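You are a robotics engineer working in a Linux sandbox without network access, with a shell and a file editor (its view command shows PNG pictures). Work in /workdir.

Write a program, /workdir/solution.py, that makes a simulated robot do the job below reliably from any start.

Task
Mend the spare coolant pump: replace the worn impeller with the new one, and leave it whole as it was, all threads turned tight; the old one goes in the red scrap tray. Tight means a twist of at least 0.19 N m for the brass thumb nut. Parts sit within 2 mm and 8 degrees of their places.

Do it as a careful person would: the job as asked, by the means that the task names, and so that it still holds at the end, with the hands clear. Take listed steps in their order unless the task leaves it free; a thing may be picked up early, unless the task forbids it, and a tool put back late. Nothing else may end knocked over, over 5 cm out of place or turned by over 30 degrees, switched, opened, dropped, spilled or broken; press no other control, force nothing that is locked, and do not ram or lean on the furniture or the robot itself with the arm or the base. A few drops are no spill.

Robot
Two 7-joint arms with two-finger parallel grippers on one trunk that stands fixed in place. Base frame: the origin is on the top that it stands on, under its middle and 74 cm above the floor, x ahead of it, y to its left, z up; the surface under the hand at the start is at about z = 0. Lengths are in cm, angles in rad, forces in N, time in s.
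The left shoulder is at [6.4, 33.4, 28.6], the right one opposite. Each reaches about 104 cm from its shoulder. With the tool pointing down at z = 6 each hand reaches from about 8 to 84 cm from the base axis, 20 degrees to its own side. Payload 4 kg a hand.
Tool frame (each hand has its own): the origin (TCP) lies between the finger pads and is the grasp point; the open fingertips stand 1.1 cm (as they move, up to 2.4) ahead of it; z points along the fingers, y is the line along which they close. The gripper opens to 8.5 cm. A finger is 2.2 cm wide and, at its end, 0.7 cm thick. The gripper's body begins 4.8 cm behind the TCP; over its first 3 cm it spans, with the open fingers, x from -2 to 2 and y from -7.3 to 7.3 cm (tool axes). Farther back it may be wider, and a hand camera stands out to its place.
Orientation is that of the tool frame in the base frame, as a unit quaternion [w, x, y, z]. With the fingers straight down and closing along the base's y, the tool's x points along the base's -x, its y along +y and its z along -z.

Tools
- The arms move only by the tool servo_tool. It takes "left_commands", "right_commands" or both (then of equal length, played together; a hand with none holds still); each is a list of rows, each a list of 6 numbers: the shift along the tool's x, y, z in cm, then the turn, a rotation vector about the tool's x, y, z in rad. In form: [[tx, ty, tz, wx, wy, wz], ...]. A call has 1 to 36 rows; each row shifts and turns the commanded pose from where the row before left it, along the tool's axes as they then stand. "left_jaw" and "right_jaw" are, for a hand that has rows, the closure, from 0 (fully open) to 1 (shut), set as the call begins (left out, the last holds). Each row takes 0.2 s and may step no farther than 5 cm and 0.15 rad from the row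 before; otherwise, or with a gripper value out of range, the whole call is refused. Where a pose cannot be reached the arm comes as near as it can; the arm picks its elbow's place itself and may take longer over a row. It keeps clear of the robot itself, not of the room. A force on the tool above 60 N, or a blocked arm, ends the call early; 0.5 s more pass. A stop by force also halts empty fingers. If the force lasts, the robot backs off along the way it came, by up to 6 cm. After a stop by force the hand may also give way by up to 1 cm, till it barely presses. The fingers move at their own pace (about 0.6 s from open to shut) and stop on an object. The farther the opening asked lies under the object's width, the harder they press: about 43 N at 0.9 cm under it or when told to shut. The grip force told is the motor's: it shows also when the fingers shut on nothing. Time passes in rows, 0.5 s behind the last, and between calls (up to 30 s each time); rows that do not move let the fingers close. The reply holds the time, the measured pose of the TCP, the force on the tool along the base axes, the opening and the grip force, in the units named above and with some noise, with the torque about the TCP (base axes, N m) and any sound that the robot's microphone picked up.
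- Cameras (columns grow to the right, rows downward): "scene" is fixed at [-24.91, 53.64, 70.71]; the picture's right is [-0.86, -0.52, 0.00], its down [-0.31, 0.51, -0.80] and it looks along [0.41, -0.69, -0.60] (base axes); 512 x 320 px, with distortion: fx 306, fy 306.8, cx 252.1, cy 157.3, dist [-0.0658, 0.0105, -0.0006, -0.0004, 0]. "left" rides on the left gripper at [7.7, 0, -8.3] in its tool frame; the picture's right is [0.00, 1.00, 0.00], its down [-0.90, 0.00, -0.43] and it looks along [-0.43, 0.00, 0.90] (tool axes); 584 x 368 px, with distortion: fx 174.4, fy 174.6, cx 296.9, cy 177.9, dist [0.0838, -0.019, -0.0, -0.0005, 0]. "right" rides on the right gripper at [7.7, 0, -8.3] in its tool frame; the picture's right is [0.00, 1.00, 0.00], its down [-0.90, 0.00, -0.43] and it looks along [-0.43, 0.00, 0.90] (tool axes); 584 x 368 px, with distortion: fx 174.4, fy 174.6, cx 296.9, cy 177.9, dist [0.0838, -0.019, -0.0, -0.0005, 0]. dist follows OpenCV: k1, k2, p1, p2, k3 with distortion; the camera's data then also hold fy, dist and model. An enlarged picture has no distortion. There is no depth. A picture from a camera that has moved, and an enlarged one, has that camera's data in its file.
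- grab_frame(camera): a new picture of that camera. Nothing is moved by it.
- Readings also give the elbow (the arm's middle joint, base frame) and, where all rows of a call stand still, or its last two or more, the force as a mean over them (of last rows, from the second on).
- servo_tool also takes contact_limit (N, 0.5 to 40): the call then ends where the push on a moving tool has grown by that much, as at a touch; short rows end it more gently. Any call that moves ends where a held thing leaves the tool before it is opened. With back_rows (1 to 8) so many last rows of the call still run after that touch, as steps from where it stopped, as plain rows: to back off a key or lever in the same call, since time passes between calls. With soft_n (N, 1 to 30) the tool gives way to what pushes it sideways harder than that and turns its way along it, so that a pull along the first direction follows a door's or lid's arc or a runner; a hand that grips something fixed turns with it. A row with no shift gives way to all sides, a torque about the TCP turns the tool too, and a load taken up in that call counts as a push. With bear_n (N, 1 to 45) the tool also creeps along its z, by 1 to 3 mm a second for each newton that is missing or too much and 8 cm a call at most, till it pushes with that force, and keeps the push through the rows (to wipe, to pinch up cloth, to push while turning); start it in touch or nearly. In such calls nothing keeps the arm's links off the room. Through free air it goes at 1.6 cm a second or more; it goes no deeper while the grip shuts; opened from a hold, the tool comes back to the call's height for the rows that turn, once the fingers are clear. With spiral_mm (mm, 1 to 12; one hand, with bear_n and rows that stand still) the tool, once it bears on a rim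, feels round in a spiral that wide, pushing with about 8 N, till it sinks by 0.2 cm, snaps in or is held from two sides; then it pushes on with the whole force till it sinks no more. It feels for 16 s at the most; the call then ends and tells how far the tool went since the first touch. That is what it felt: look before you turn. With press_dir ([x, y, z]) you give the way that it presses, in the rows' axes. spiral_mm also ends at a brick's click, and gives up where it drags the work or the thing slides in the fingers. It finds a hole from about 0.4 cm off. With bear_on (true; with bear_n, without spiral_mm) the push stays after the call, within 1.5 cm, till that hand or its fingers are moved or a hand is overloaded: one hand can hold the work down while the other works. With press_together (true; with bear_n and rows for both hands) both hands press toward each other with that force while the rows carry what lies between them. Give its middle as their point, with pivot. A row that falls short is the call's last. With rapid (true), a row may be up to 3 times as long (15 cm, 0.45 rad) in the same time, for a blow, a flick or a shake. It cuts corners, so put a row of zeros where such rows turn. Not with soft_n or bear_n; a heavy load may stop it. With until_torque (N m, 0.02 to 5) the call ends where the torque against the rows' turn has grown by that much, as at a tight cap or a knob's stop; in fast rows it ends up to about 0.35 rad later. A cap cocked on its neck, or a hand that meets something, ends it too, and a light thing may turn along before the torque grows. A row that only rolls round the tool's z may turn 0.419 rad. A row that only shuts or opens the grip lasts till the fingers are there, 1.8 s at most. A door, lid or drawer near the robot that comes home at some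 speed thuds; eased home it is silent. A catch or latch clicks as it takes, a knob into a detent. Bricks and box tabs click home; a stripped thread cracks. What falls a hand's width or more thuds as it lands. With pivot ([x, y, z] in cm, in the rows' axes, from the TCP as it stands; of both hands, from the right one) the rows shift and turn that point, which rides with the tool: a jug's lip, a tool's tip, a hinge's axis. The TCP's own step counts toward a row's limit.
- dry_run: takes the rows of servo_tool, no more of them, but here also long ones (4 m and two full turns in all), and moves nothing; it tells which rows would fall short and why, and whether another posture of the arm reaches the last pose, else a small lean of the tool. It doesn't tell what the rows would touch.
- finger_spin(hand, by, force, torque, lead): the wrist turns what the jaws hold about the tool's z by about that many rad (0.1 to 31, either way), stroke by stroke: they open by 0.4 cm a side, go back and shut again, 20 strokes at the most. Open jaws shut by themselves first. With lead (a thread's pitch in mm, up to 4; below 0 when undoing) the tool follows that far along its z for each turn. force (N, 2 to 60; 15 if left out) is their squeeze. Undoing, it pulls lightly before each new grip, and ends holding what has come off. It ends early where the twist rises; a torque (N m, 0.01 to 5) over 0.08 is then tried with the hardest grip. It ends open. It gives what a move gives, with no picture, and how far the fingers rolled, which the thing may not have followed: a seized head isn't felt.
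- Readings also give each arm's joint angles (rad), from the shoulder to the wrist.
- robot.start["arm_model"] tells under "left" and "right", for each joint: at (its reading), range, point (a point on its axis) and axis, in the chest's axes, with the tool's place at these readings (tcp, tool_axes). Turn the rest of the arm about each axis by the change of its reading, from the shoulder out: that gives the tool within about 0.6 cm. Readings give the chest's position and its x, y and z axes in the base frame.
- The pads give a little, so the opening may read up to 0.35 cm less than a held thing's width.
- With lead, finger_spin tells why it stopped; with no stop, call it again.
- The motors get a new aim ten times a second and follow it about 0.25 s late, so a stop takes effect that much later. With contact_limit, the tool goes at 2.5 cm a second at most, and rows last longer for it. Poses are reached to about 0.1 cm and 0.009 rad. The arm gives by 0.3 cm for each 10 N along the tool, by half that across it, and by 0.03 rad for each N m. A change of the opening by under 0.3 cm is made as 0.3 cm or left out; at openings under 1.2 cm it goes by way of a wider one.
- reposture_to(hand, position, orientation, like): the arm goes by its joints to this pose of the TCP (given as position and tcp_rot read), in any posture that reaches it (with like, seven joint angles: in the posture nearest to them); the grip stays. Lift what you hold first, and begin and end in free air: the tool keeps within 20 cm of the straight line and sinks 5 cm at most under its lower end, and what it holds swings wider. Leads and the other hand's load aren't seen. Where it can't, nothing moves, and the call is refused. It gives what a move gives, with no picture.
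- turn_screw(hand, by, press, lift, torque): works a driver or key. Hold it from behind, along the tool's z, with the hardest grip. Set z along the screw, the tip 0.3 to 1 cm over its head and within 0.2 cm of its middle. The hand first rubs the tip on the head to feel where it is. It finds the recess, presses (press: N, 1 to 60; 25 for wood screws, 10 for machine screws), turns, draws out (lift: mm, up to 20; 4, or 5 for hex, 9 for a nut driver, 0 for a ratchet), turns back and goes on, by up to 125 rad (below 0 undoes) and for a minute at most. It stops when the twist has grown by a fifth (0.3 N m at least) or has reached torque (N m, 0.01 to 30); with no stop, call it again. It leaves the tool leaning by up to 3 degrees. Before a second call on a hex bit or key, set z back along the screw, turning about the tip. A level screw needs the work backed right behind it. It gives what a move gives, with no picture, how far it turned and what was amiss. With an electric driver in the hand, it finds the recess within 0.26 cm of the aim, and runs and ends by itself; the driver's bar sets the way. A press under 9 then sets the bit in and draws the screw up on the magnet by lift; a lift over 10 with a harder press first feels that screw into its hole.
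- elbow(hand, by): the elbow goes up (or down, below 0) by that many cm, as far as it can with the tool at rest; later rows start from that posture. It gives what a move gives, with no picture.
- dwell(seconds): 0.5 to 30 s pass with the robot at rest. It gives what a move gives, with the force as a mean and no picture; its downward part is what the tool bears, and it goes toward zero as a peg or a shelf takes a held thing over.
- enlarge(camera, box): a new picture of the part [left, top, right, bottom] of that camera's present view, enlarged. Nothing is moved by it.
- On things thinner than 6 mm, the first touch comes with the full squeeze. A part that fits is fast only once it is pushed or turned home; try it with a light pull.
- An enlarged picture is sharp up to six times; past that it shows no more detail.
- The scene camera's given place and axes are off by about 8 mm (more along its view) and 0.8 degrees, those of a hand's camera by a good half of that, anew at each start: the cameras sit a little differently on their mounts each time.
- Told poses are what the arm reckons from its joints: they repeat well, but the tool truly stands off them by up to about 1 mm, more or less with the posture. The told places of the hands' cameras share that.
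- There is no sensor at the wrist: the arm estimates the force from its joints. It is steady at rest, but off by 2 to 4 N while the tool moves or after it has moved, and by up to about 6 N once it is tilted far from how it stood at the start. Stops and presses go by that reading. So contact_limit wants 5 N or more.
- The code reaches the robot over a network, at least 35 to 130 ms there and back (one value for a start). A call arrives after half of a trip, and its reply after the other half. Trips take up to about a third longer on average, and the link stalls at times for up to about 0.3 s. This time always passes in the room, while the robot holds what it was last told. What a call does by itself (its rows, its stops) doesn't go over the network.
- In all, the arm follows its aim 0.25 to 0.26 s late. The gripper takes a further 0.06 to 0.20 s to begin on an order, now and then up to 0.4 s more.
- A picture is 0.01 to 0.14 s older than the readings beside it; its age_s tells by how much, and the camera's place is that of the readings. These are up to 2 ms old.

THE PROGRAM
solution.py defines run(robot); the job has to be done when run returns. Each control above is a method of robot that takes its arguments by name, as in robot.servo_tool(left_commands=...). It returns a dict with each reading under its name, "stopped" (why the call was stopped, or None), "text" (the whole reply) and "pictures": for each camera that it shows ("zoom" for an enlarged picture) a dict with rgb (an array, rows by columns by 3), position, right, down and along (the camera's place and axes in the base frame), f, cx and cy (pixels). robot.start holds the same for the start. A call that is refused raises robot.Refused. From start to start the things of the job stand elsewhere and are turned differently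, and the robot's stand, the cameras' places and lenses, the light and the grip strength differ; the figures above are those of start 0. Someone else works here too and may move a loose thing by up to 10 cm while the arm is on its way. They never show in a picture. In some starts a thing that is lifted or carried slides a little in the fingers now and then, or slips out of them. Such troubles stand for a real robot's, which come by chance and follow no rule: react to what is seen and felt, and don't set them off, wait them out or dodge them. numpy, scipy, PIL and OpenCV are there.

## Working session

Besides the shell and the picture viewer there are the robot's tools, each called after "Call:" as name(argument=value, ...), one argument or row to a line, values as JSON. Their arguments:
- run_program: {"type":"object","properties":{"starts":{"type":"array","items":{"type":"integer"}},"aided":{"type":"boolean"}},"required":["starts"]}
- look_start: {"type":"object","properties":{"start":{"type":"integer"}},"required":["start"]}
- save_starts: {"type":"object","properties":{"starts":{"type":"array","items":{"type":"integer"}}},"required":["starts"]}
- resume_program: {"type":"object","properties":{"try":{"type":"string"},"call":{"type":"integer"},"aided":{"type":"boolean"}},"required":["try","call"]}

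Start 0 reads:
clock: 0.0
left_position: [45.64, -5.57, 36.46]
left_tcp_rot: [0.0, 0.0, 1.0, 0.0]
left_ft_force: [0.0, 0.0, 0.0]
left_ft_torque: [0.0, 0.0, 0.0]
left_finger_gap: 8.51
left_finger_force: 0.0
left_joint angles: [0.745, 0.614, -0.059, 0.817, 0.035, 1.712, 2.353]
left_elbow: [24.21, 17.03, 63.01]
right_position: [42.45, -46.1, 38.95]
right_tcp_rot: [0.003, 0.002, 1.0, 0.003]
right_ft_force: [0.0, 0.0, 0.0]
right_ft_torque: [0.0, 0.0, 0.0]
right_finger_gap: 8.51
right_finger_force: 0.0
right_joint angles: [0.442, 0.239, 1.051, 1.429, -0.213, 1.592, -2.553]
right_elbow: [15.8, -29.31, 69.32]
chest position: [0.0, -0.0, 28.58]
chest axes: [[1.0, 0.0, 0.0], [0.0, 1.0, 0.0], [0.0, 0.0, 1.0]]
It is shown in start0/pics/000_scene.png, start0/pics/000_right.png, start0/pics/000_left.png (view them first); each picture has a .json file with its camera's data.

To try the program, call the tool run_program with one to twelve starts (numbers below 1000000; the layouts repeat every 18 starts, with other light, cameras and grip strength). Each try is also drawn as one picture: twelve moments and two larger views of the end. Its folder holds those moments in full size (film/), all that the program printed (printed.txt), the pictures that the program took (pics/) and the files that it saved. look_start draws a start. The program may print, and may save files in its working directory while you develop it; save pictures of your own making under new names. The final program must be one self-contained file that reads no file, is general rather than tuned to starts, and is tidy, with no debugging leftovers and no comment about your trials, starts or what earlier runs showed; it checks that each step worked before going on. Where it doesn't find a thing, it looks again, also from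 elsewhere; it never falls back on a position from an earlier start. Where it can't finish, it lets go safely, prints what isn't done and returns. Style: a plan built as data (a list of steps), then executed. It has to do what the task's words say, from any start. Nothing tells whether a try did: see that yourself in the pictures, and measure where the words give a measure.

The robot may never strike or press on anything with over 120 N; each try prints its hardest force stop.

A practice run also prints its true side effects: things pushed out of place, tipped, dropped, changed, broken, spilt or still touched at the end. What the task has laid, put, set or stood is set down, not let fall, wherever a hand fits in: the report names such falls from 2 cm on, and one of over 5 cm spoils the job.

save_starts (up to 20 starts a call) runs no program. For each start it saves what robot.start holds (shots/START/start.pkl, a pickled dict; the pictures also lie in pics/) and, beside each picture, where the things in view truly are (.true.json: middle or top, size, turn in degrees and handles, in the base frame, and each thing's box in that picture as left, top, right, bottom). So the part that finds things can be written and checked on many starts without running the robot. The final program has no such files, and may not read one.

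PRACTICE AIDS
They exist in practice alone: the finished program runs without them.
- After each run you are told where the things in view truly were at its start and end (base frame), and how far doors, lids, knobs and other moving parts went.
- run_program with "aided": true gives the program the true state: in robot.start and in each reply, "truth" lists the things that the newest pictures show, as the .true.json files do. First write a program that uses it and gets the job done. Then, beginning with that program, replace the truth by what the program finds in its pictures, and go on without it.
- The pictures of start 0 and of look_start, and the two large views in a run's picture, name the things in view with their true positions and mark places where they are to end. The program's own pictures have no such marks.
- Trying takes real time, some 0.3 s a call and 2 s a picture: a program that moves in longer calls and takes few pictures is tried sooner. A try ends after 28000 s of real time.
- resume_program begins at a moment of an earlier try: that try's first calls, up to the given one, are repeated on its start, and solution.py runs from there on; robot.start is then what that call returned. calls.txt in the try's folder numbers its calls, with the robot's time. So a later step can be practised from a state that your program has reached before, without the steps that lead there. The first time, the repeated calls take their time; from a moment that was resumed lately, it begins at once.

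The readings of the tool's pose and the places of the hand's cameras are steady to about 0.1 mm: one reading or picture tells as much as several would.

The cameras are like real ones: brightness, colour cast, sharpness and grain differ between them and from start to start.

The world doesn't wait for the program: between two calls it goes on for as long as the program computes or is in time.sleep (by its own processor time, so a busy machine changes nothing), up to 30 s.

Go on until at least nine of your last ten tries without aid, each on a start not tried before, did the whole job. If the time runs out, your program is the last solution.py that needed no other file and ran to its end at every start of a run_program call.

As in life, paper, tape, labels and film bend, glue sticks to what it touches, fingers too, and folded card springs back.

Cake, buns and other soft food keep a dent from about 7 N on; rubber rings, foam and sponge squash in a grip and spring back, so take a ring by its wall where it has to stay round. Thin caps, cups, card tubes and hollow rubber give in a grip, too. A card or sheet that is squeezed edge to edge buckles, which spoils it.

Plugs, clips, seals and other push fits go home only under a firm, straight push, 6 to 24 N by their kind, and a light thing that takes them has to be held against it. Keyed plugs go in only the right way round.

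```bash
cd /workdir; ls -laR . | head -50; for f in start0/pics/*.json; do echo $f; cat $f; echo; done; nproc; free -g; python3 -c "import cv2, scipy, numpy; print(cv2.__version__, scipy.__version__, numpy.__version__)"
```

```text
.:
total 16
drwxr-xr-x  4 agent agent 4096 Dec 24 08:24 .
drwxr-xr-x 22 root  root  4096 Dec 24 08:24 ..
drwxr-xr-x  2 agent agent 4096 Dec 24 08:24 pics
drwxr-xr-x  3 agent agent 4096 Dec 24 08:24 start0

./pics:
total 8
drwxr-xr-x 2 agent agent 4096 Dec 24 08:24 .
drwxr-xr-x 4 agent agent 4096 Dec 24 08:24 ..

./start0:
total 12
drwxr-xr-x 3 agent agent 4096 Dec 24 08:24 .
drwxr-xr-x 4 agent agent 4096 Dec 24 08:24 ..
drwxr-xr-x 2 agent agent 4096 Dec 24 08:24 pics

./start0/pics:
total 804
drwxr-xr-x 2 agent agent   4096 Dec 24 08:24 .
drwxr-xr-x 3 agent agent   4096 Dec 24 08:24 ..
-rw-r--r-- 1 agent agent    265 Jan  1  1970 000_left.json
-rw-r--r-- 1 agent agent 233078 Jan  1  1970 000_left.png
-rw-r--r-- 1 agent agent    269 Jan  1  1970 000_right.json
-rw-r--r-- 1 agent agent 325402 Jan  1  1970 000_right.png
-rw-r--r-- 1 agent agent    276 Jan  1  1970 000_scene.json
-rw-r--r-- 1 agent agent 238715 Jan  1  1970 000_scene.png
start0/pics/000_left.json
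{"position": [37.97, -5.67, 44.81], "right": [0.0, 1.0, 0.0008], "down": [0.9025, -0.0004, 0.4308], "along": [0.4308, 0.0007, -0.9025], "f": 174.4, "cx": 296.9, "cy": 177.9, "fy": 174.6, "dist": [0.0838, -0.019, -0.0, -0.0005, 0], "model": "radial", "age_s": 0.052}
start0/pics/000_right.json
{"position": [34.69, -46.13, 47.11], "right": [0.0035, 1.0, 0.0059], "down": [0.9003, -0.0057, 0.4352], "along": [0.4353, 0.0038, -0.9003], "f": 174.4, "cx": 296.9, "cy": 177.9, "fy": 174.6, "dist": [0.0838, -0.019, -0.0, -0.0005, 0], "model": "radial", "age_s": 0.047}
start0/pics/000_scene.json
{"position": [-24.91, 53.64, 70.71], "right": [-0.8561, -0.5168, 0.0], "down": [-0.3092, 0.5121, -0.8013], "along": [0.4141, -0.686, -0.5982], "f": 306.0, "cx": 252.1, "cy": 157.3, "fy": 306.8, "dist": [-0.0658, 0.0105, -0.0006, -0.0004, 0], "model": "radial", "age_s": 0.094}
2
               total        used        free      shared  buff/cache   available
Mem:               3           0           3           0           0           3
Swap:              0           0           0
4.12.0 1.16.1 2.3.5
```

View /workdir/start0/pics/000_scene.png

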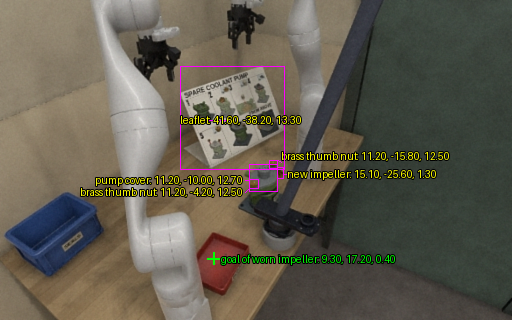

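View /workdir/start0/pics/000_right.png

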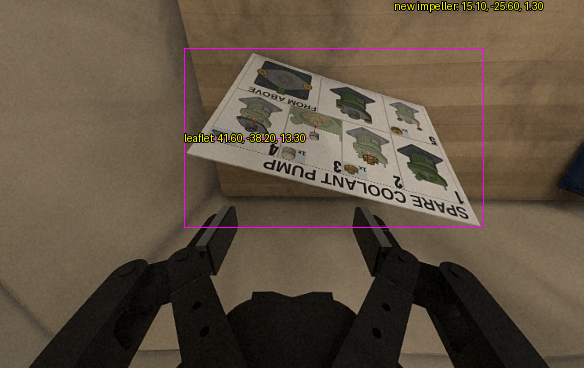

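View /workdir/start0/pics/000_left.png

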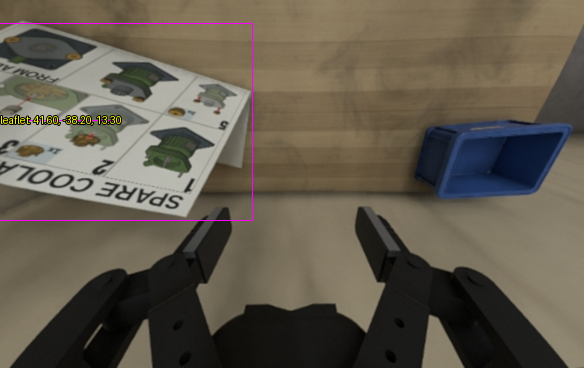

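Call:
save_starts(
  starts=[0,1,2,3,4,5,6,7,8,9,10,11,12,13,14,15,16,17],
)

```text
shots/0: start.pkl, pics/000_scene.true.json, pics/000_right.true.json, pics/000_left.true.json
shots/1: start.pkl, pics/000_scene.true.json, pics/000_right.true.json, pics/000_left.true.json
shots/2: start.pkl, pics/000_scene.true.json, pics/000_right.true.json, pics/000_left.true.json
shots/3: start.pkl, pics/000_scene.true.json, pics/000_right.true.json, pics/000_left.true.json
shots/4: start.pkl, pics/000_scene.true.json, pics/000_right.true.json, pics/000_left.true.json
shots/5: start.pkl, pics/000_scene.true.json, pics/000_right.true.json, pics/000_left.true.json
shots/6: start.pkl, pics/000_scene.true.json, pics/000_right.true.json, pics/000_left.true.json
shots/7: start.pkl, pics/000_scene.true.json, pics/000_right.true.json, pics/000_left.true.json
shots/8: start.pkl, pics/000_scene.true.json, pics/000_right.true.json, pics/000_left.true.json
shots/9: start.pkl, pics/000_scene.true.json, pics/000_right.true.json, pics/000_left.true.json
shots/10: start.pkl, pics/000_scene.true.json, pics/000_right.true.json, pics/000_left.true.json
shots/11: start.pkl, pics/000_scene.true.json, pics/000_right.true.json, pics/000_left.true.json
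shots/12: start.pkl, pics/000_scene.true.json, pics/000_right.true.json, pics/000_left.true.json
shots/13: start.pkl, pics/000_scene.true.json, pics/000_right.true.json, pics/000_left.true.json
shots/14: start.pkl, pics/000_scene.true.json, pics/000_right.true.json, pics/000_left.true.json
shots/15: start.pkl, pics/000_scene.true.json, pics/000_right.true.json, pics/000_left.true.json
shots/16: start.pkl, pics/000_scene.true.json, pics/000_right.true.json, pics/000_left.true.json
shots/17: start.pkl, pics/000_scene.true.json, pics/000_right.true.json, pics/000_left.true.json
```

Call:
look_start(
  start=1,
)

```text
clock: 0.0
left_position: [43.12, 45.51, 36.36]
left_tcp_rot: [0.0, 0.0, 1.0, 0.0]
left_ft_force: [0.0, 0.0, 0.0]
left_ft_torque: [0.0, 0.0, 0.0]
left_finger_gap: 8.51
left_finger_force: 0.1
left_joint angles: [0.241, 0.209, 0.726, 1.485, -0.138, 1.499, -2.656]
left_elbow: [15.1, 31.5, 69.62]
right_position: [37.54, 1.35, 30.06]
right_tcp_rot: [-0.001, -0.002, 1.0, 0.0]
right_ft_force: [0.0, 0.0, 0.0]
right_ft_torque: [0.0, 0.0, 0.0]
right_finger_gap: 8.51
right_finger_force: 0.1
right_joint angles: [0.848, 0.387, 0.035, 1.393, -0.014, 1.363, 2.332]
right_elbow: [16.89, -21.4, 67.5]
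chest position: [-0.01, 0.01, 28.59]
chest axes: [[1.0, 0.0, 0.0], [0.0, 1.0, 0.0], [0.0, 0.0, 1.0]]
pictures: runs/002_start1/pics/000_scene.png, runs/002_start1/pics/000_right.png, runs/002_start1/pics/000_left.png
```

```bash
cd /workdir; cat shots/0/pics/000_scene.true.json; echo; python3 -c "
import pickle
d=pickle.load(open('shots/0/start.pkl','rb'))
for k,v in d.items():
    if k=='pictures':
        for c,p in v.items(): print(c,{a:(b if a!='rgb' else b.shape) for a,b in p.items()})
    else: print(k,v)
"
python3 -c "
from PIL import Image
ims=[Image.open(f'shots/{i}/pics/000_scene.png') for i in range(18)]
print([i.size for i in ims])
for k in range(2):
    M=Image.new('RGB',(512*3,320*3))
    for j in range(9): M.paste(ims[k*9+j],((j%3)*512,(j//3)*320))
    M.save(f'/tmp/m{k}.png')
"
```

```text
{"time_s": 0.0, "things": [{"name": "new impeller", "centre": [15.1, -25.6, 1.3], "size": [5.6, 5.6, 2.6], "yaw": 58.0, "tilt": 0, "foot_top_z": [0.0, 2.6], "box": [277, 167, 283, 178]}, {"name": "pump cover", "centre": [11.2, -10.0, 12.7], "size": [14.2, 8.4, 3.6], "yaw": -90.0, "tilt": 0, "foot_top_z": [10.9, 14.5], "box": [249, 164, 277, 191]}, {"name": "brass thumb nut", "centre": [11.2, -4.2, 12.5], "size": [2.4, 2.4, 1.5], "yaw": -90.0, "tilt": 0, "foot_top_z": [11.7, 13.2], "box": [249, 179, 258, 188]}, {"name": "brass thumb nut", "centre": [11.2, -15.8, 12.5], "size": [2.4, 2.4, 1.5], "yaw": -90.0, "tilt": 0, "foot_top_z": [11.7, 13.2], "box": [269, 160, 277, 168]}, {"name": "red scrap tray", "top": [9.3, 17.2, 0.4], "size": [14.0, 11.0], "yaw": -83.0}, {"name": "leaflet", "centre": [41.6, -38.2, 13.3], "size": [42.0, 19.3, 26.5], "yaw": -105.0, "tilt": 0, "foot_top_z": [0.0, 26.5], "box": [180, 66, 284, 169]}]}
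stopped None
text clock: 0.0
left_position: [45.64, -5.57, 36.46]
left_tcp_rot: [0.0, 0.0, 1.0, 0.0]
left_ft_force: [0.0, 0.0, 0.0]
left_ft_torque: [0.0, 0.0, 0.0]
left_finger_gap: 8.51
left_finger_force: 0.0
left_joint angles: [0.745, 0.614, -0.059, 0.817, 0.035, 1.712, 2.353]
left_elbow: [24.21, 17.03, 63.01]
right_position: [42.45, -46.1, 38.95]
right_tcp_rot: [0.003, 0.002, 1.0, 0.003]
right_ft_force: [0.0, 0.0, 0.0]
right_ft_torque: [0.0, 0.0, 0.0]
right_finger_gap: 8.51
right_finger_force: 0.0
right_joint angles: [0.442, 0.239, 1.051, 1.429, -0.213, 1.592, -2.553]
right_elbow: [15.8, -29.31, 69.32]
chest position: [0.0, -0.0, 28.58]
chest axes: [[1.0, 0.0, 0.0], [0.0, 1.0, 0.0], [0.0, 0.0, 1.0]]
clock 0.0
left_position [45.64, -5.57, 36.46]
left_tcp_rot [0.0, 0.0, 1.0, 0.0]
left_ft_force [0.0, 0.0, 0.0]
left_ft_torque [0.0, 0.0, 0.0]
left_finger_gap 8.51
left_finger_force 0.0
left_joint angles [0.745, 0.614, -0.059, 0.817, 0.035, 1.712, 2.353]
left_elbow [24.21, 17.03, 63.01]
right_position [42.45, -46.1, 38.95]
right_tcp_rot [0.003, 0.002, 1.0, 0.003]
right_ft_force [0.0, 0.0, 0.0]
right_ft_torque [0.0, 0.0, 0.0]
right_finger_gap 8.51
right_finger_force 0.0
right_joint angles [0.442, 0.239, 1.051, 1.429, -0.213, 1.592, -2.553]
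right_elbow [15.8, -29.31, 69.32]
chest position [0.0, -0.0, 28.58]
chest axes [[1.0, 0.0, 0.0], [0.0, 1.0, 0.0], [0.0, 0.0, 1.0]]
scene {'position': array([-24.91,  53.64,  70.71]), 'right': array([-0.8561, -0.5168,  0.    ]), 'down': array([-0.3092,  0.5121, -0.8013]), 'along': array([ 0.4141, -0.686 , -0.5982]), 'f': 306.0, 'cx': 252.1, 'cy': 157.3, 'fy': 306.8, 'dist': array([-0.0658,  0.0105, -0.0006, -0.0004,  0.    ]), 'model': 'radial', 'age_s': 0.094, 'rgb': (320, 512, 3)}
right {'position': array([ 34.69, -46.13,  47.11]), 'right': array([0.0035, 1.    , 0.0059]), 'down': array([ 0.9003, -0.0057,  0.4352]), 'along': array([ 0.4353,  0.0038, -0.9003]), 'f': 174.4, 'cx': 296.9, 'cy': 177.9, 'fy': 174.6, 'dist': array([ 0.0838, -0.019 , -0.    , -0.0005,  0.    ]), 'model': 'radial', 'age_s': 0.047, 'rgb': (368, 584, 3)}
left {'position': array([37.97, -5.67, 44.81]), 'right': array([0.e+00, 1.e+00, 8.e-04]), 'down': array([ 9.025e-01, -4.000e-04,  4.308e-01]), 'along': array([ 4.308e-01,  7.000e-04, -9.025e-01]), 'f': 174.4, 'cx': 296.9, 'cy': 177.9, 'fy': 174.6, 'dist': array([ 0.0838, -0.019 , -0.    , -0.0005,  0.    ]), 'model': 'radial', 'age_s': 0.052, 'rgb': (368, 584, 3)}
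arm_model {'left': {'at': [0.74508, 0.61453, -0.05899, 0.81647, 0.03438, 1.71164, 2.35305], 'range': [[-3.05433, 3.05433], [-2.19911, 2.19911], [-3.05433, 3.05433], [0.03491, 2.53073], [-3.05433, 3.05433], [-2.04204, 2.04204], [-3.05433, 3.05433]], 'point': [[6.0, 33.0, -12.83], [6.36, 33.4, 0.0], [15.71, 25.64, 17.19], [24.18, 16.97, 34.4], [38.27, 1.88, 37.34], [45.65, -5.57, 38.83], [45.64, -5.57, 22.08]], 'axis': [[0.0, 0.0, -1.0], [0.678, 0.7351, 0.0], [0.4238, -0.3909, 0.8171], [0.7122, 0.7011, -0.034], [0.698, -0.7023, 0.14], [0.7092, 0.705, 0.0001], [-0.0002, 0.0004, -1.0]], 'slides': [False, False, False, False, False, False, False], 'tcp': [45.63, -5.57, 7.88], 'tool_axes': [[-1.0, -0.0001, 0.0002], [-0.0001, 1.0, 0.0004], [-0.0002, 0.0004, -1.0]]}, 'right': {'at': [0.44227, 0.23824, 1.05016, 1.42855, -0.21363, 1.59139, -2.55411], 'range': [[-3.05433, 3.05433], [-2.19911, 2.19911], [-3.05433, 3.05433], [0.03491, 2.53073], [-3.05433, 3.05433], [-2.04204, 2.04204], [-3.05433, 3.05433]], 'point': [[6.0, -33.0, -12.83], [6.23, -33.49, 0.0], [10.99, -31.94, 20.45], [15.83, -29.3, 40.76], [33.48, -40.39, 41.08], [42.29, -46.28, 41.31], [42.38, -46.17, 24.56]], 'axis': [[0.0, 0.0, 1.0], [-0.428, 0.9038, 0.0], [-0.2133, -0.101, -0.9718], [0.549, 0.8104, -0.2047], [-0.8302, 0.557, -0.0215], [0.557, 0.8305, 0.0074], [-0.0049, -0.0056, 1.0]], 'slides': [False, False, False, False, False, False, False], 'tcp': [42.45, -46.09, 10.36], 'tool_axes': [[-1.0, 0.0034, -0.0049], [0.0033, 1.0, 0.0056], [0.0049, 0.0056, -1.0]]}}
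[(512, 320), (512, 320), (512, 320), (512, 320), (512, 320), (512, 320), (512, 320), (512, 320), (512, 320), (512, 320), (512, 320), (512, 320), (512, 320), (512, 320), (512, 320), (512, 320), (512, 320), (512, 320)]
```

View /tmp/m0.png

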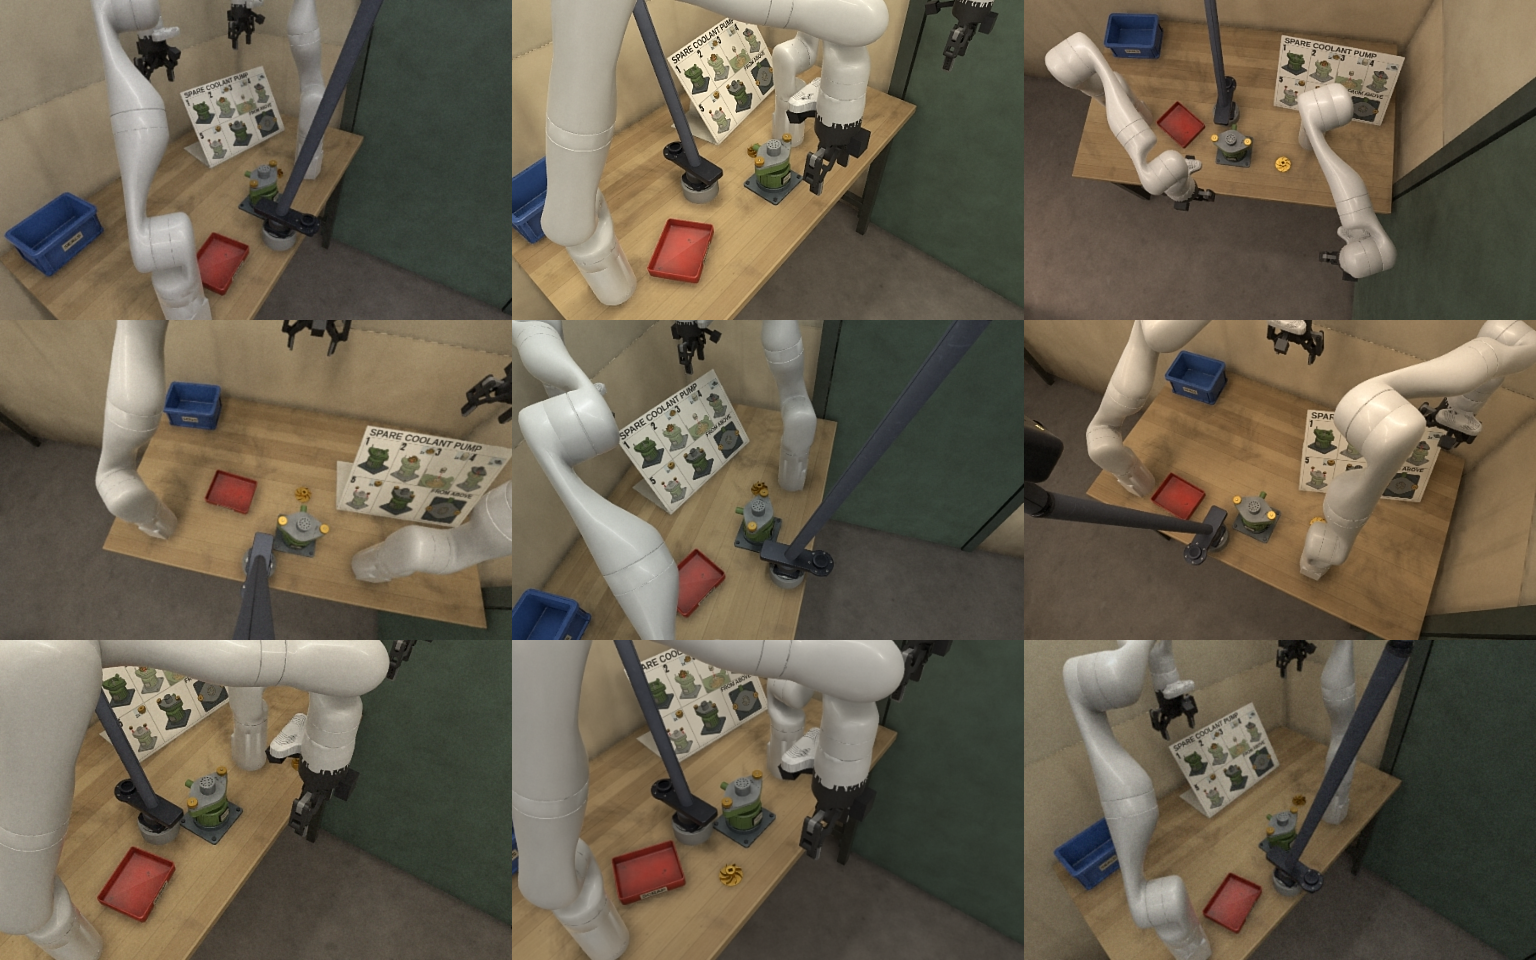

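View /tmp/m1.png

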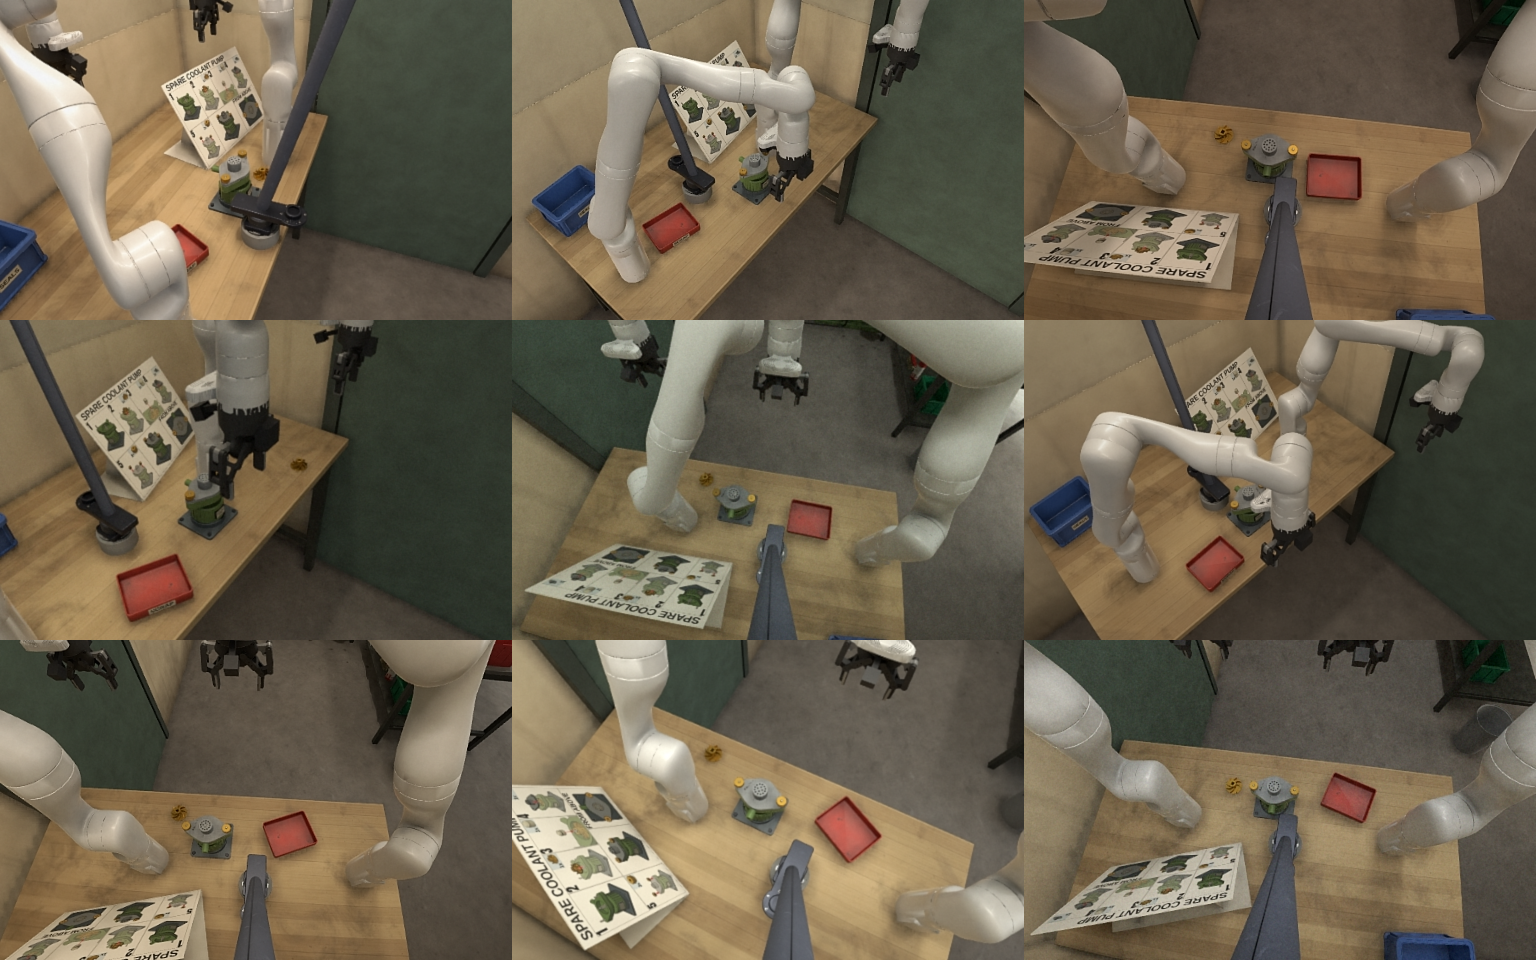

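```bash
cd /workdir; python3 -c "
import json,pickle
for i in range(18):
    d=pickle.load(open(f'shots/{i}/start.pkl','rb'))
    T={}
    for c in ['scene','left','right']:
        for t in json.load(open(f'shots/{i}/pics/000_{c}.true.json'))['things']:
            T[(t['name'],tuple(t.get('centre',t.get('top'))))]=t
    print(i,'L',d['left_position'],d['left_joint angles'],'R',d['right_position'],d['right_joint angles'],'cam',d['pictures']['scene']['position'],d['pictures']['scene']['f'],d['pictures']['left']['f'],d['pictures']['left']['rgb'].shape)
    for k,t in T.items(): print('    ',k,t['size'],t['yaw'])
"
```

```text
0 L [45.64, -5.57, 36.46] [0.745, 0.614, -0.059, 0.817, 0.035, 1.712, 2.353] R [42.45, -46.1, 38.95] [0.442, 0.239, 1.051, 1.429, -0.213, 1.592, -2.553] cam [-24.91  53.64  70.71] 306.0 174.4 (368, 584, 3)
     ('new impeller', (15.1, -25.6, 1.3)) [5.6, 5.6, 2.6] 58.0
     ('pump cover', (11.2, -10.0, 12.7)) [14.2, 8.4, 3.6] -90.0
     ('brass thumb nut', (11.2, -4.2, 12.5)) [2.4, 2.4, 1.5] -90.0
     ('brass thumb nut', (11.2, -15.8, 12.5)) [2.4, 2.4, 1.5] -90.0
     ('red scrap tray', (9.3, 17.2, 0.4)) [14.0, 11.0] -83.0
     ('leaflet', (41.6, -38.2, 13.3)) [42.0, 19.3, 26.5] -105.0
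1 L [43.12, 45.51, 36.36] [0.241, 0.209, 0.726, 1.485, -0.138, 1.499, -2.656] R [37.54, 1.35, 30.06] [0.848, 0.387, 0.035, 1.393, -0.014, 1.363, 2.332] cam [ 60.59 -44.91  82.61] 396.0 174.4 (368, 584, 3)
     ('new impeller', (2.1, 21.5, 1.3)) [5.6, 5.6, 2.6] 20.0
     ('pump cover', (13.8, 15.0, 12.7)) [14.2, 8.4, 3.6] 90.0
     ('brass thumb nut', (13.8, 9.2, 12.5)) [2.4, 2.4, 1.5] 90.0
     ('brass thumb nut', (13.8, 20.8, 12.5)) [2.4, 2.4, 1.5] 90.0
     ('red scrap tray', (11.3, -17.0, 0.4)) [14.0, 11.0] 120.0
     ('red scrap tray', (11.3, -17.0, 1.5)) [15.0, 12.0, 3.0] 120.0
2 L [50.55, 43.92, 33.27] [0.089, 0.37, 0.501, 1.351, -0.175, 1.463, -2.738] R [37.56, -1.29, 30.03] [0.764, 0.344, -0.03, 1.459, 0.012, 1.34, 2.346] cam [ 54.96  25.02 148.01] 406.4 174.4 (368, 584, 3)
     ('new impeller', (17.1, 23.7, 1.3)) [5.6, 5.6, 2.6] -57.0
     ('pump cover', (13.8, 5.0, 12.7)) [14.2, 8.4, 3.6] 90.0
     ('brass thumb nut', (13.8, -0.8, 12.5)) [2.4, 2.4, 1.5] 90.0
     ('brass thumb nut', (13.8, 10.8, 12.5)) [2.4, 2.4, 1.5] 90.0
     ('red scrap tray', (6.5, -16.7, 0.4)) [14.0, 11.0] 55.0
3 L [45.94, -2.66, 40.86] [0.688, 0.586, -0.099, 0.724, 0.058, 1.833, 2.386] R [37.88, -45.75, 37.27] [0.021, 0.065, 0.442, 1.587, -0.03, 1.496, -2.719] cam [-9.46  1.32 79.55] 243.6 174.4 (368, 584, 3)
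     ('new impeller', (25.8, -10.8, 1.3)) [5.6, 5.6, 2.6] 50.0
     ('pump cover', (11.2, -10.0, 12.7)) [14.2, 8.4, 3.6] -90.0
     ('brass thumb nut', (11.2, -4.2, 12.5)) [2.4, 2.4, 1.5] -90.0
     ('brass thumb nut', (11.2, -15.8, 12.5)) [2.4, 2.4, 1.5] -90.0
     ('red scrap tray', (21.3, 13.5, 0.4)) [14.0, 11.0] -96.0
     ('leaflet', (32.9, -43.3, 13.3)) [42.0, 19.3, 26.5] -88.0
4 L [53.92, -6.64, 30.01] [0.686, 0.829, -0.01, 0.618, 0.009, 1.696, 2.45] R [42.58, -45.95, 32.01] [0.389, 0.253, 0.944, 1.62, -0.208, 1.377, -2.553] cam [-3.86 38.15 84.93] 315.4 174.4 (368, 584, 3)
     ('new impeller', (15.6, -26.3, 1.3)) [5.6, 5.6, 2.6] 104.0
     ('pump cover', (11.2, -10.0, 12.7)) [14.2, 8.4, 3.6] -90.0
     ('brass thumb nut', (11.2, -4.2, 12.5)) [2.4, 2.4, 1.5] -90.0
     ('brass thumb nut', (11.2, -15.8, 12.5)) [2.4, 2.4, 1.5] -90.0
     ('red scrap tray', (24.3, 10.6, 0.4)) [14.0, 11.0] -114.0
     ('leaflet', (42.0, -31.5, 13.3)) [42.0, 19.3, 26.5] -110.0
5 L [45.42, -7.06, 41.95] [0.785, 0.703, -0.019, 0.469, 0.014, 1.969, 2.347] R [40.02, -48.26, 36.83] [0.155, 0.154, 0.7, 1.525, -0.099, 1.499, -2.597] cam [-15.6  -31.19 108.45] 335.6 174.4 (368, 584, 3)
     ('new impeller', (18.1, -29.4, 1.3)) [5.6, 5.6, 2.6] -167.0
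     ('pump cover', (11.2, -10.0, 12.7)) [14.2, 8.4, 3.6] -90.0
     ('brass thumb nut', (11.2, -4.2, 12.5)) [2.4, 2.4, 1.5] -90.0
     ('brass thumb nut', (11.2, -15.8, 12.5)) [2.4, 2.4, 1.5] -90.0
     ('red scrap tray', (6.9, 17.8, 0.4)) [14.0, 11.0] -95.0
     ('leaflet', (42.7, -35.4, 13.3)) [42.0, 19.3, 26.5] -72.0
6 L [35.4, 49.67, 33.81] [-0.112, 0.063, 0.442, 1.698, -0.028, 1.388, -2.585] R [37.29, 5.0, 30.03] [0.885, 0.449, 0.01, 1.299, -0.005, 1.395, 2.265] cam [ 51.51 -36.04  88.85] 406.4 174.4 (368, 584, 3)
     ('new impeller', (19.4, 39.4, 1.3)) [5.6, 5.6, 2.6] -81.0
     ('pump cover', (8.8, 10.0, 12.7)) [14.2, 8.4, 3.6] 90.0
     ('brass thumb nut', (8.8, 4.2, 12.5)) [2.4, 2.4, 1.5] 90.0
     ('brass thumb nut', (8.8, 15.8, 12.5)) [2.4, 2.4, 1.5] 90.0
     ('red scrap tray', (6.4, -15.1, 0.4)) [14.0, 11.0] 101.0
7 L [34.52, 30.27, 40.47] [1.784, -0.447, 1.096, 1.634, 0.4, 1.712, 2.471] R [37.56, -2.61, 29.96] [0.7, 0.326, -0.091, 1.489, 0.03, 1.33, 2.349] cam [ 54.29 -42.81  83.62] 406.4 174.4 (368, 584, 3)
     ('new impeller', (16.5, -4.8, 1.3)) [5.6, 5.6, 2.6] -36.0
     ('pump cover', (8.8, 10.0, 12.7)) [14.2, 8.4, 3.6] 90.0
     ('brass thumb nut', (8.8, 4.2, 12.5)) [2.4, 2.4, 1.5] 90.0
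     ('brass thumb nut', (8.8, 15.8, 12.5)) [2.4, 2.4, 1.5] 90.0
     ('red scrap tray', (1.0, -16.2, 0.4)) [14.0, 11.0] 59.0
8 L [45.96, -1.08, 36.09] [0.592, 0.541, -0.229, 0.97, 0.117, 1.642, 2.361] R [39.93, -48.29, 41.55] [0.429, 0.199, 1.094, 1.386, -0.176, 1.663, -2.499] cam [-30.93  38.77  85.25] 296.9 174.4 (368, 584, 3)
     ('new impeller', (20.1, -30.5, 1.3)) [5.6, 5.6, 2.6] 54.0
     ('pump cover', (11.2, -10.0, 12.7)) [14.2, 8.4, 3.6] -90.0
     ('brass thumb nut', (11.2, -4.2, 12.5)) [2.4, 2.4, 1.5] -90.0
     ('brass thumb nut', (11.2, -15.8, 12.5)) [2.4, 2.4, 1.5] -90.0
     ('red scrap tray', (7.5, 16.4, 0.4)) [14.0, 11.0] -74.0
     ('leaflet', (50.1, -21.3, 13.3)) [42.0, 19.3, 26.5] -88.0
9 L [54.32, -1.07, 30.06] [0.492, 0.738, -0.314, 0.822, 0.209, 1.602, 2.423] R [37.68, -50.13, 33.69] [-0.009, 0.122, 0.564, 1.646, -0.066, 1.393, -2.56] cam [-17.52  53.45  66.09] 327.0 174.4 (368, 584, 3)
     ('new impeller', (7.5, -23.2, 1.3)) [5.6, 5.6, 2.6] 144.0
     ('pump cover', (11.2, -10.0, 12.7)) [14.2, 8.4, 3.6] -90.0
     ('brass thumb nut', (11.2, -4.2, 12.5)) [2.4, 2.4, 1.5] -90.0
     ('brass thumb nut', (11.2, -15.8, 12.5)) [2.4, 2.4, 1.5] -90.0
     ('leaflet', (30.8, -41.3, 13.3)) [42.0, 19.3, 26.5] -99.0
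10 L [42.3, 46.31, 38.43] [0.045, 0.178, 0.503, 1.431, -0.086, 1.555, -2.69] R [37.62, 1.5, 30.03] [0.852, 0.389, 0.037, 1.389, -0.014, 1.361, 2.328] cam [ 76.33 -55.31 112.  ] 406.4 174.4 (368, 584, 3)
     ('new impeller', (17.7, 32.1, 1.3)) [5.6, 5.6, 2.6] 112.0
     ('pump cover', (13.8, 15.0, 12.7)) [14.2, 8.4, 3.6] 90.0
     ('brass thumb nut', (13.8, 9.2, 12.5)) [2.4, 2.4, 1.5] 90.0
     ('red scrap tray', (4.3, -16.3, 0.4)) [14.0, 11.0] 78.0
11 L [33.65, 31.31, 40.88] [-1.552, -0.321, -1.117, 1.593, -0.29, 1.688, -2.721] R [45.79, -4.52, 38.88] [0.459, 0.449, -0.291, 1.038, 0.124, 1.669, 2.429] cam [-10.49   0.65  78.74] 288.9 174.4 (368, 584, 3)
     ('new impeller', (20.8, 19.9, 1.3)) [5.6, 5.6, 2.6] -108.0
     ('pump cover', (13.8, 5.0, 12.7)) [14.2, 8.4, 3.6] 90.0
     ('brass thumb nut', (13.8, -0.8, 12.5)) [2.4, 2.4, 1.5] 90.0
     ('brass thumb nut', (13.8, 10.8, 12.5)) [2.4, 2.4, 1.5] 90.0
     ('red scrap tray', (11.4, -13.2, 0.4)) [14.0, 11.0] 92.0
12 L [36.49, 49.65, 34.87] [-0.091, 0.082, 0.456, 1.646, -0.037, 1.422, -2.59] R [37.41, 4.41, 35.57] [0.881, 0.426, 0.017, 1.157, -0.007, 1.559, 2.276] cam [ 65.42 -35.5   74.82] 376.9 174.4 (368, 584, 3)
     ('new impeller', (23.4, 55.1, 1.3)) [5.6, 5.6, 2.6] 110.0
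     ('pump cover', (13.8, 20.0, 12.7)) [14.2, 8.4, 3.6] 90.0
     ('brass thumb nut', (13.8, 14.2, 12.5)) [2.4, 2.4, 1.5] 90.0
     ('red scrap tray', (18.7, -5.3, 0.4)) [14.0, 11.0] 61.0
     ('red scrap tray', (18.7, -5.3, 1.5)) [15.0, 12.0, 3.0] 61.0
13 L [35.87, 40.85, 33.86] [-2.276, -0.646, -1.164, 1.733, -0.588, 1.676, -2.012] R [37.33, 4.97, 32.81] [0.901, 0.438, 0.038, 1.225, -0.016, 1.477, 2.276] cam [-9.43  1.27 79.57] 222.6 174.4 (368, 584, 3)
     ('new impeller', (22.9, 29.9, 1.3)) [5.6, 5.6, 2.6] 145.0
     ('pump cover', (13.8, 15.0, 12.7)) [14.2, 8.4, 3.6] 90.0
     ('brass thumb nut', (13.8, 9.2, 12.5)) [2.4, 2.4, 1.5] 90.0
     ('brass thumb nut', (13.8, 20.8, 12.5)) [2.4, 2.4, 1.5] 90.0
     ('red scrap tray', (13.7, -11.6, 0.4)) [14.0, 11.0] 88.0
     ('red scrap tray', (13.7, -11.6, 1.5)) [15.0, 12.0, 3.0] 88.0
14 L [47.65, 46.85, 33.55] [0.136, 0.34, 0.668, 1.414, -0.209, 1.459, -2.615] R [45.28, -7.95, 36.46] [0.353, 0.391, -0.342, 1.208, 0.129, 1.562, 2.47] cam [ 76.4  -39.93 121.41] 406.4 174.4 (368, 584, 3)
     ('new impeller', (18.2, 22.9, 1.3)) [5.6, 5.6, 2.6] 50.0
     ('pump cover', (13.8, 5.0, 12.7)) [14.2, 8.4, 3.6] 90.0
     ('brass thumb nut', (13.8, -0.8, 12.5)) [2.4, 2.4, 1.5] 90.0
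     ('red scrap tray', (20.3, -15.5, 0.4)) [14.0, 11.0] 93.0
     ('red scrap tray', (20.3, -15.5, 1.5)) [15.0, 12.0, 3.0] 93.0
15 L [41.24, 43.74, 37.79] [-0.033, 0.127, 0.312, 1.499, -0.04, 1.524, -2.794] R [37.11, 6.26, 42.72] [0.904, 0.483, 0.012, 0.834, -0.005, 1.822, 2.244] cam [-9.23  0.44 79.65] 244.7 174.4 (368, 584, 3)
     ('new impeller', (22.6, 28.1, 1.3)) [5.6, 5.6, 2.6] 41.0
     ('pump cover', (13.8, 15.0, 12.7)) [14.2, 8.4, 3.6] 90.0
     ('brass thumb nut', (13.8, 9.2, 12.5)) [2.4, 2.4, 1.5] 90.0
     ('brass thumb nut', (13.8, 20.8, 12.5)) [2.4, 2.4, 1.5] 90.0
     ('red scrap tray', (17.1, -10.3, 0.4)) [14.0, 11.0] 112.0
16 L [43.76, 53.29, 37.91] [-0.021, 0.304, 0.688, 1.321, -0.192, 1.581, -2.457] R [37.52, 2.08, 32.35] [0.838, 0.391, 0.005, 1.314, -0.002, 1.438, 2.309] cam [-10.61   2.55  79.02] 291.5 174.4 (368, 584, 3)
     ('new impeller', (23.4, 35.9, 1.3)) [5.6, 5.6, 2.6] 172.0
     ('pump cover', (13.8, 15.0, 12.7)) [14.2, 8.4, 3.6] 90.0
     ('brass thumb nut', (13.8, 9.2, 12.5)) [2.4, 2.4, 1.5] 90.0
     ('brass thumb nut', (13.8, 20.8, 12.5)) [2.4, 2.4, 1.5] 90.0
     ('red scrap tray', (18.5, -9.6, 0.4)) [14.0, 11.0] 62.0
     ('red scrap tray', (18.5, -9.6, 1.5)) [15.0, 12.0, 3.0] 62.0
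17 L [38.84, 24.73, 33.63] [-0.098, 0.087, -0.375, 1.681, 0.035, 1.379, 2.857] R [36.42, -9.38, 35.3] [0.387, 0.192, -0.335, 1.508, 0.063, 1.452, 2.417] cam [-10.46   0.7   78.77] 248.2 174.4 (368, 584, 3)
     ('new impeller', (17.5, 19.6, 1.3)) [5.6, 5.6, 2.6] 158.0
     ('pump cover', (13.8, 5.0, 12.7)) [14.2, 8.4, 3.6] 90.0
     ('brass thumb nut', (13.8, -0.8, 12.5)) [2.4, 2.4, 1.5] 90.0
     ('brass thumb nut', (13.8, 10.8, 12.5)) [2.4, 2.4, 1.5] 90.0
     ('red scrap tray', (17.8, -18.5, 0.4)) [14.0, 11.0] 72.0
     ('red scrap tray', (17.8, -18.5, 1.5)) [15.0, 12.0, 3.0] 72.0
```

```bash
cd /workdir; cat > solution.py <<'E'
def run(robot):
    r=robot.enlarge(camera="scene", box=[330,90,512,215])
    print({k:(v if k!='rgb' else v.shape) for k,v in r['pictures']['zoom'].items()})
    print(r['text'])
    robot.enlarge(camera="scene", box=[260,165,345,240])
    robot.enlarge(camera="scene", box=[350,110,435,165])
    robot.enlarge(camera="scene", box=[420,120,505,185])
    robot.enlarge(camera="scene", box=[335,150,420,205])
    robot.enlarge(camera="scene", box=[400,160,485,215])
    print(robot.start.get('truth'))
    print([a for a in dir(robot) if not a.startswith('_')])
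E
```

```text
(no output)
```

Call:
run_program(
  starts=[3],
  aided=true,
)

```text
start 3: the program ran to its end; ended at 1 s after 6 calls; force stops 0; side effects: none; picture: runs/003_start3/film.png
truly, at the start (base frame, cm): new impeller middle [25.8, -10.8, 1.3], turned 50.0 degrees; pump cover middle [11.2, -10.0, 12.7], turned -90.0 degrees; brass thumb nut middle [11.2, -4.2, 12.5], turned -90.0 degrees; brass thumb nut middle [11.2, -15.8, 12.5], turned -90.0 degrees; red scrap tray top [21.3, 13.5, 0.4], turned -96.0 degrees; leaflet middle [32.9, -43.3, 13.3], turned -88.0 degrees
truly, at the end (base frame, cm): new impeller middle [25.8, -10.8, 1.3], turned 50.0 degrees; pump cover middle [11.2, -10.0, 12.7], turned -90.0 degrees; brass thumb nut middle [11.2, -4.2, 12.5], turned -90.0 degrees; brass thumb nut middle [11.2, -15.8, 12.5], turned -90.0 degrees; red scrap tray top [21.3, 13.5, 0.4], turned -96.0 degrees; leaflet middle [32.9, -43.3, 13.3], turned -88.0 degrees
{'position': array([-9.46,  1.31, 79.55]), 'right': array([ 0.1966, -0.9805,  0.    ]), 'down': array([-0.8806, -0.1765, -0.4398]), 'along': array([ 0.4312,  0.0864, -0.8981]), 'f': 579.8, 'cx': -171.1, 'cy': 171.6, 'age_s': 0.027, 'rgb': (320, 512, 3)}
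2.38 times; it has an f, cx and cy of its own
[{'name': 'new impeller', 'centre': [25.8, -10.8, 1.3], 'size': [5.6, 5.6, 2.6], 'yaw': 50.0, 'tilt': 0, 'foot_top_z': [0.0, 2.6]}, {'name': 'pump cover', 'centre': [11.2, -10.0, 12.7], 'size': [14.2, 8.4, 3.6], 'yaw': -90.0, 'tilt': 0, 'foot_top_z': [10.9, 14.5]}, {'name': 'brass thumb nut', 'centre': [11.2, -4.2, 12.5], 'size': [2.4, 2.4, 1.5], 'yaw': -90.0, 'tilt': 0, 'foot_top_z': [11.7, 13.2]}, {'name': 'brass thumb nut', 'centre': [11.2, -15.8, 12.5], 'size': [2.4, 2.4, 1.5], 'yaw': -90.0, 'tilt': 0, 'foot_top_z': [11.7, 13.2]}, {'name': 'red scrap tray', 'top': [21.3, 13.5, 0.4], 'size': [14.0, 11.0], 'yaw': -96.0}, {'name': 'leaflet', 'centre': [32.9, -43.3, 13.3], 'size': [42.0, 19.3, 26.5], 'yaw': -88.0, 'tilt': 0, 'foot_top_z': [0.0, 26.5]}]
['Refused', 'start']
```

```bash
cd /workdir; ls -R runs/003_start3; cat runs/003_start3/calls.txt; cat > /tmp/mont.py <<'E'
import sys
from PIL import Image
out=sys.argv[1]; n=int(sys.argv[2]); fs=sys.argv[3:]
ims=[Image.open(f) for f in fs]
w=max(i.width for i in ims); h=max(i.height for i in ims)
M=Image.new('RGB',(w*n,h*((len(ims)+n-1)//n)))
for j,i in enumerate(ims): M.paste(i,((j%n)*w,(j//n)*h))
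M.save(out)
E
python3 /tmp/mont.py /tmp/m.png 3 runs/003_start3/pics/*zoom*.png
```

```text
runs/003_start3:
calls.txt
film
film.png
pics
printed.txt
solution.py

runs/003_start3/film:
00_0s.png
01_0s.png
02_0s.png
03_0s.png
04_0s.png
05_0s.png
06_1s.png
07_1s.png
08_1s.png
09_1s.png
10_1s.png
11_1s.png

runs/003_start3/pics:
000_left.json
000_left.png
000_right.json
000_right.png
000_scene.json
000_scene.png
001_zoom.json
001_zoom.png
002_zoom.json
002_zoom.png
003_zoom.json
003_zoom.png
004_zoom.json
004_zoom.png
005_zoom.json
005_zoom.png
006_zoom.json
006_zoom.png
1 0.1 s enlarge
2 0.2 s enlarge
3 0.4 s enlarge
4 0.6 s enlarge
5 0.7 s enlarge
6 0.9 s enlarge
```

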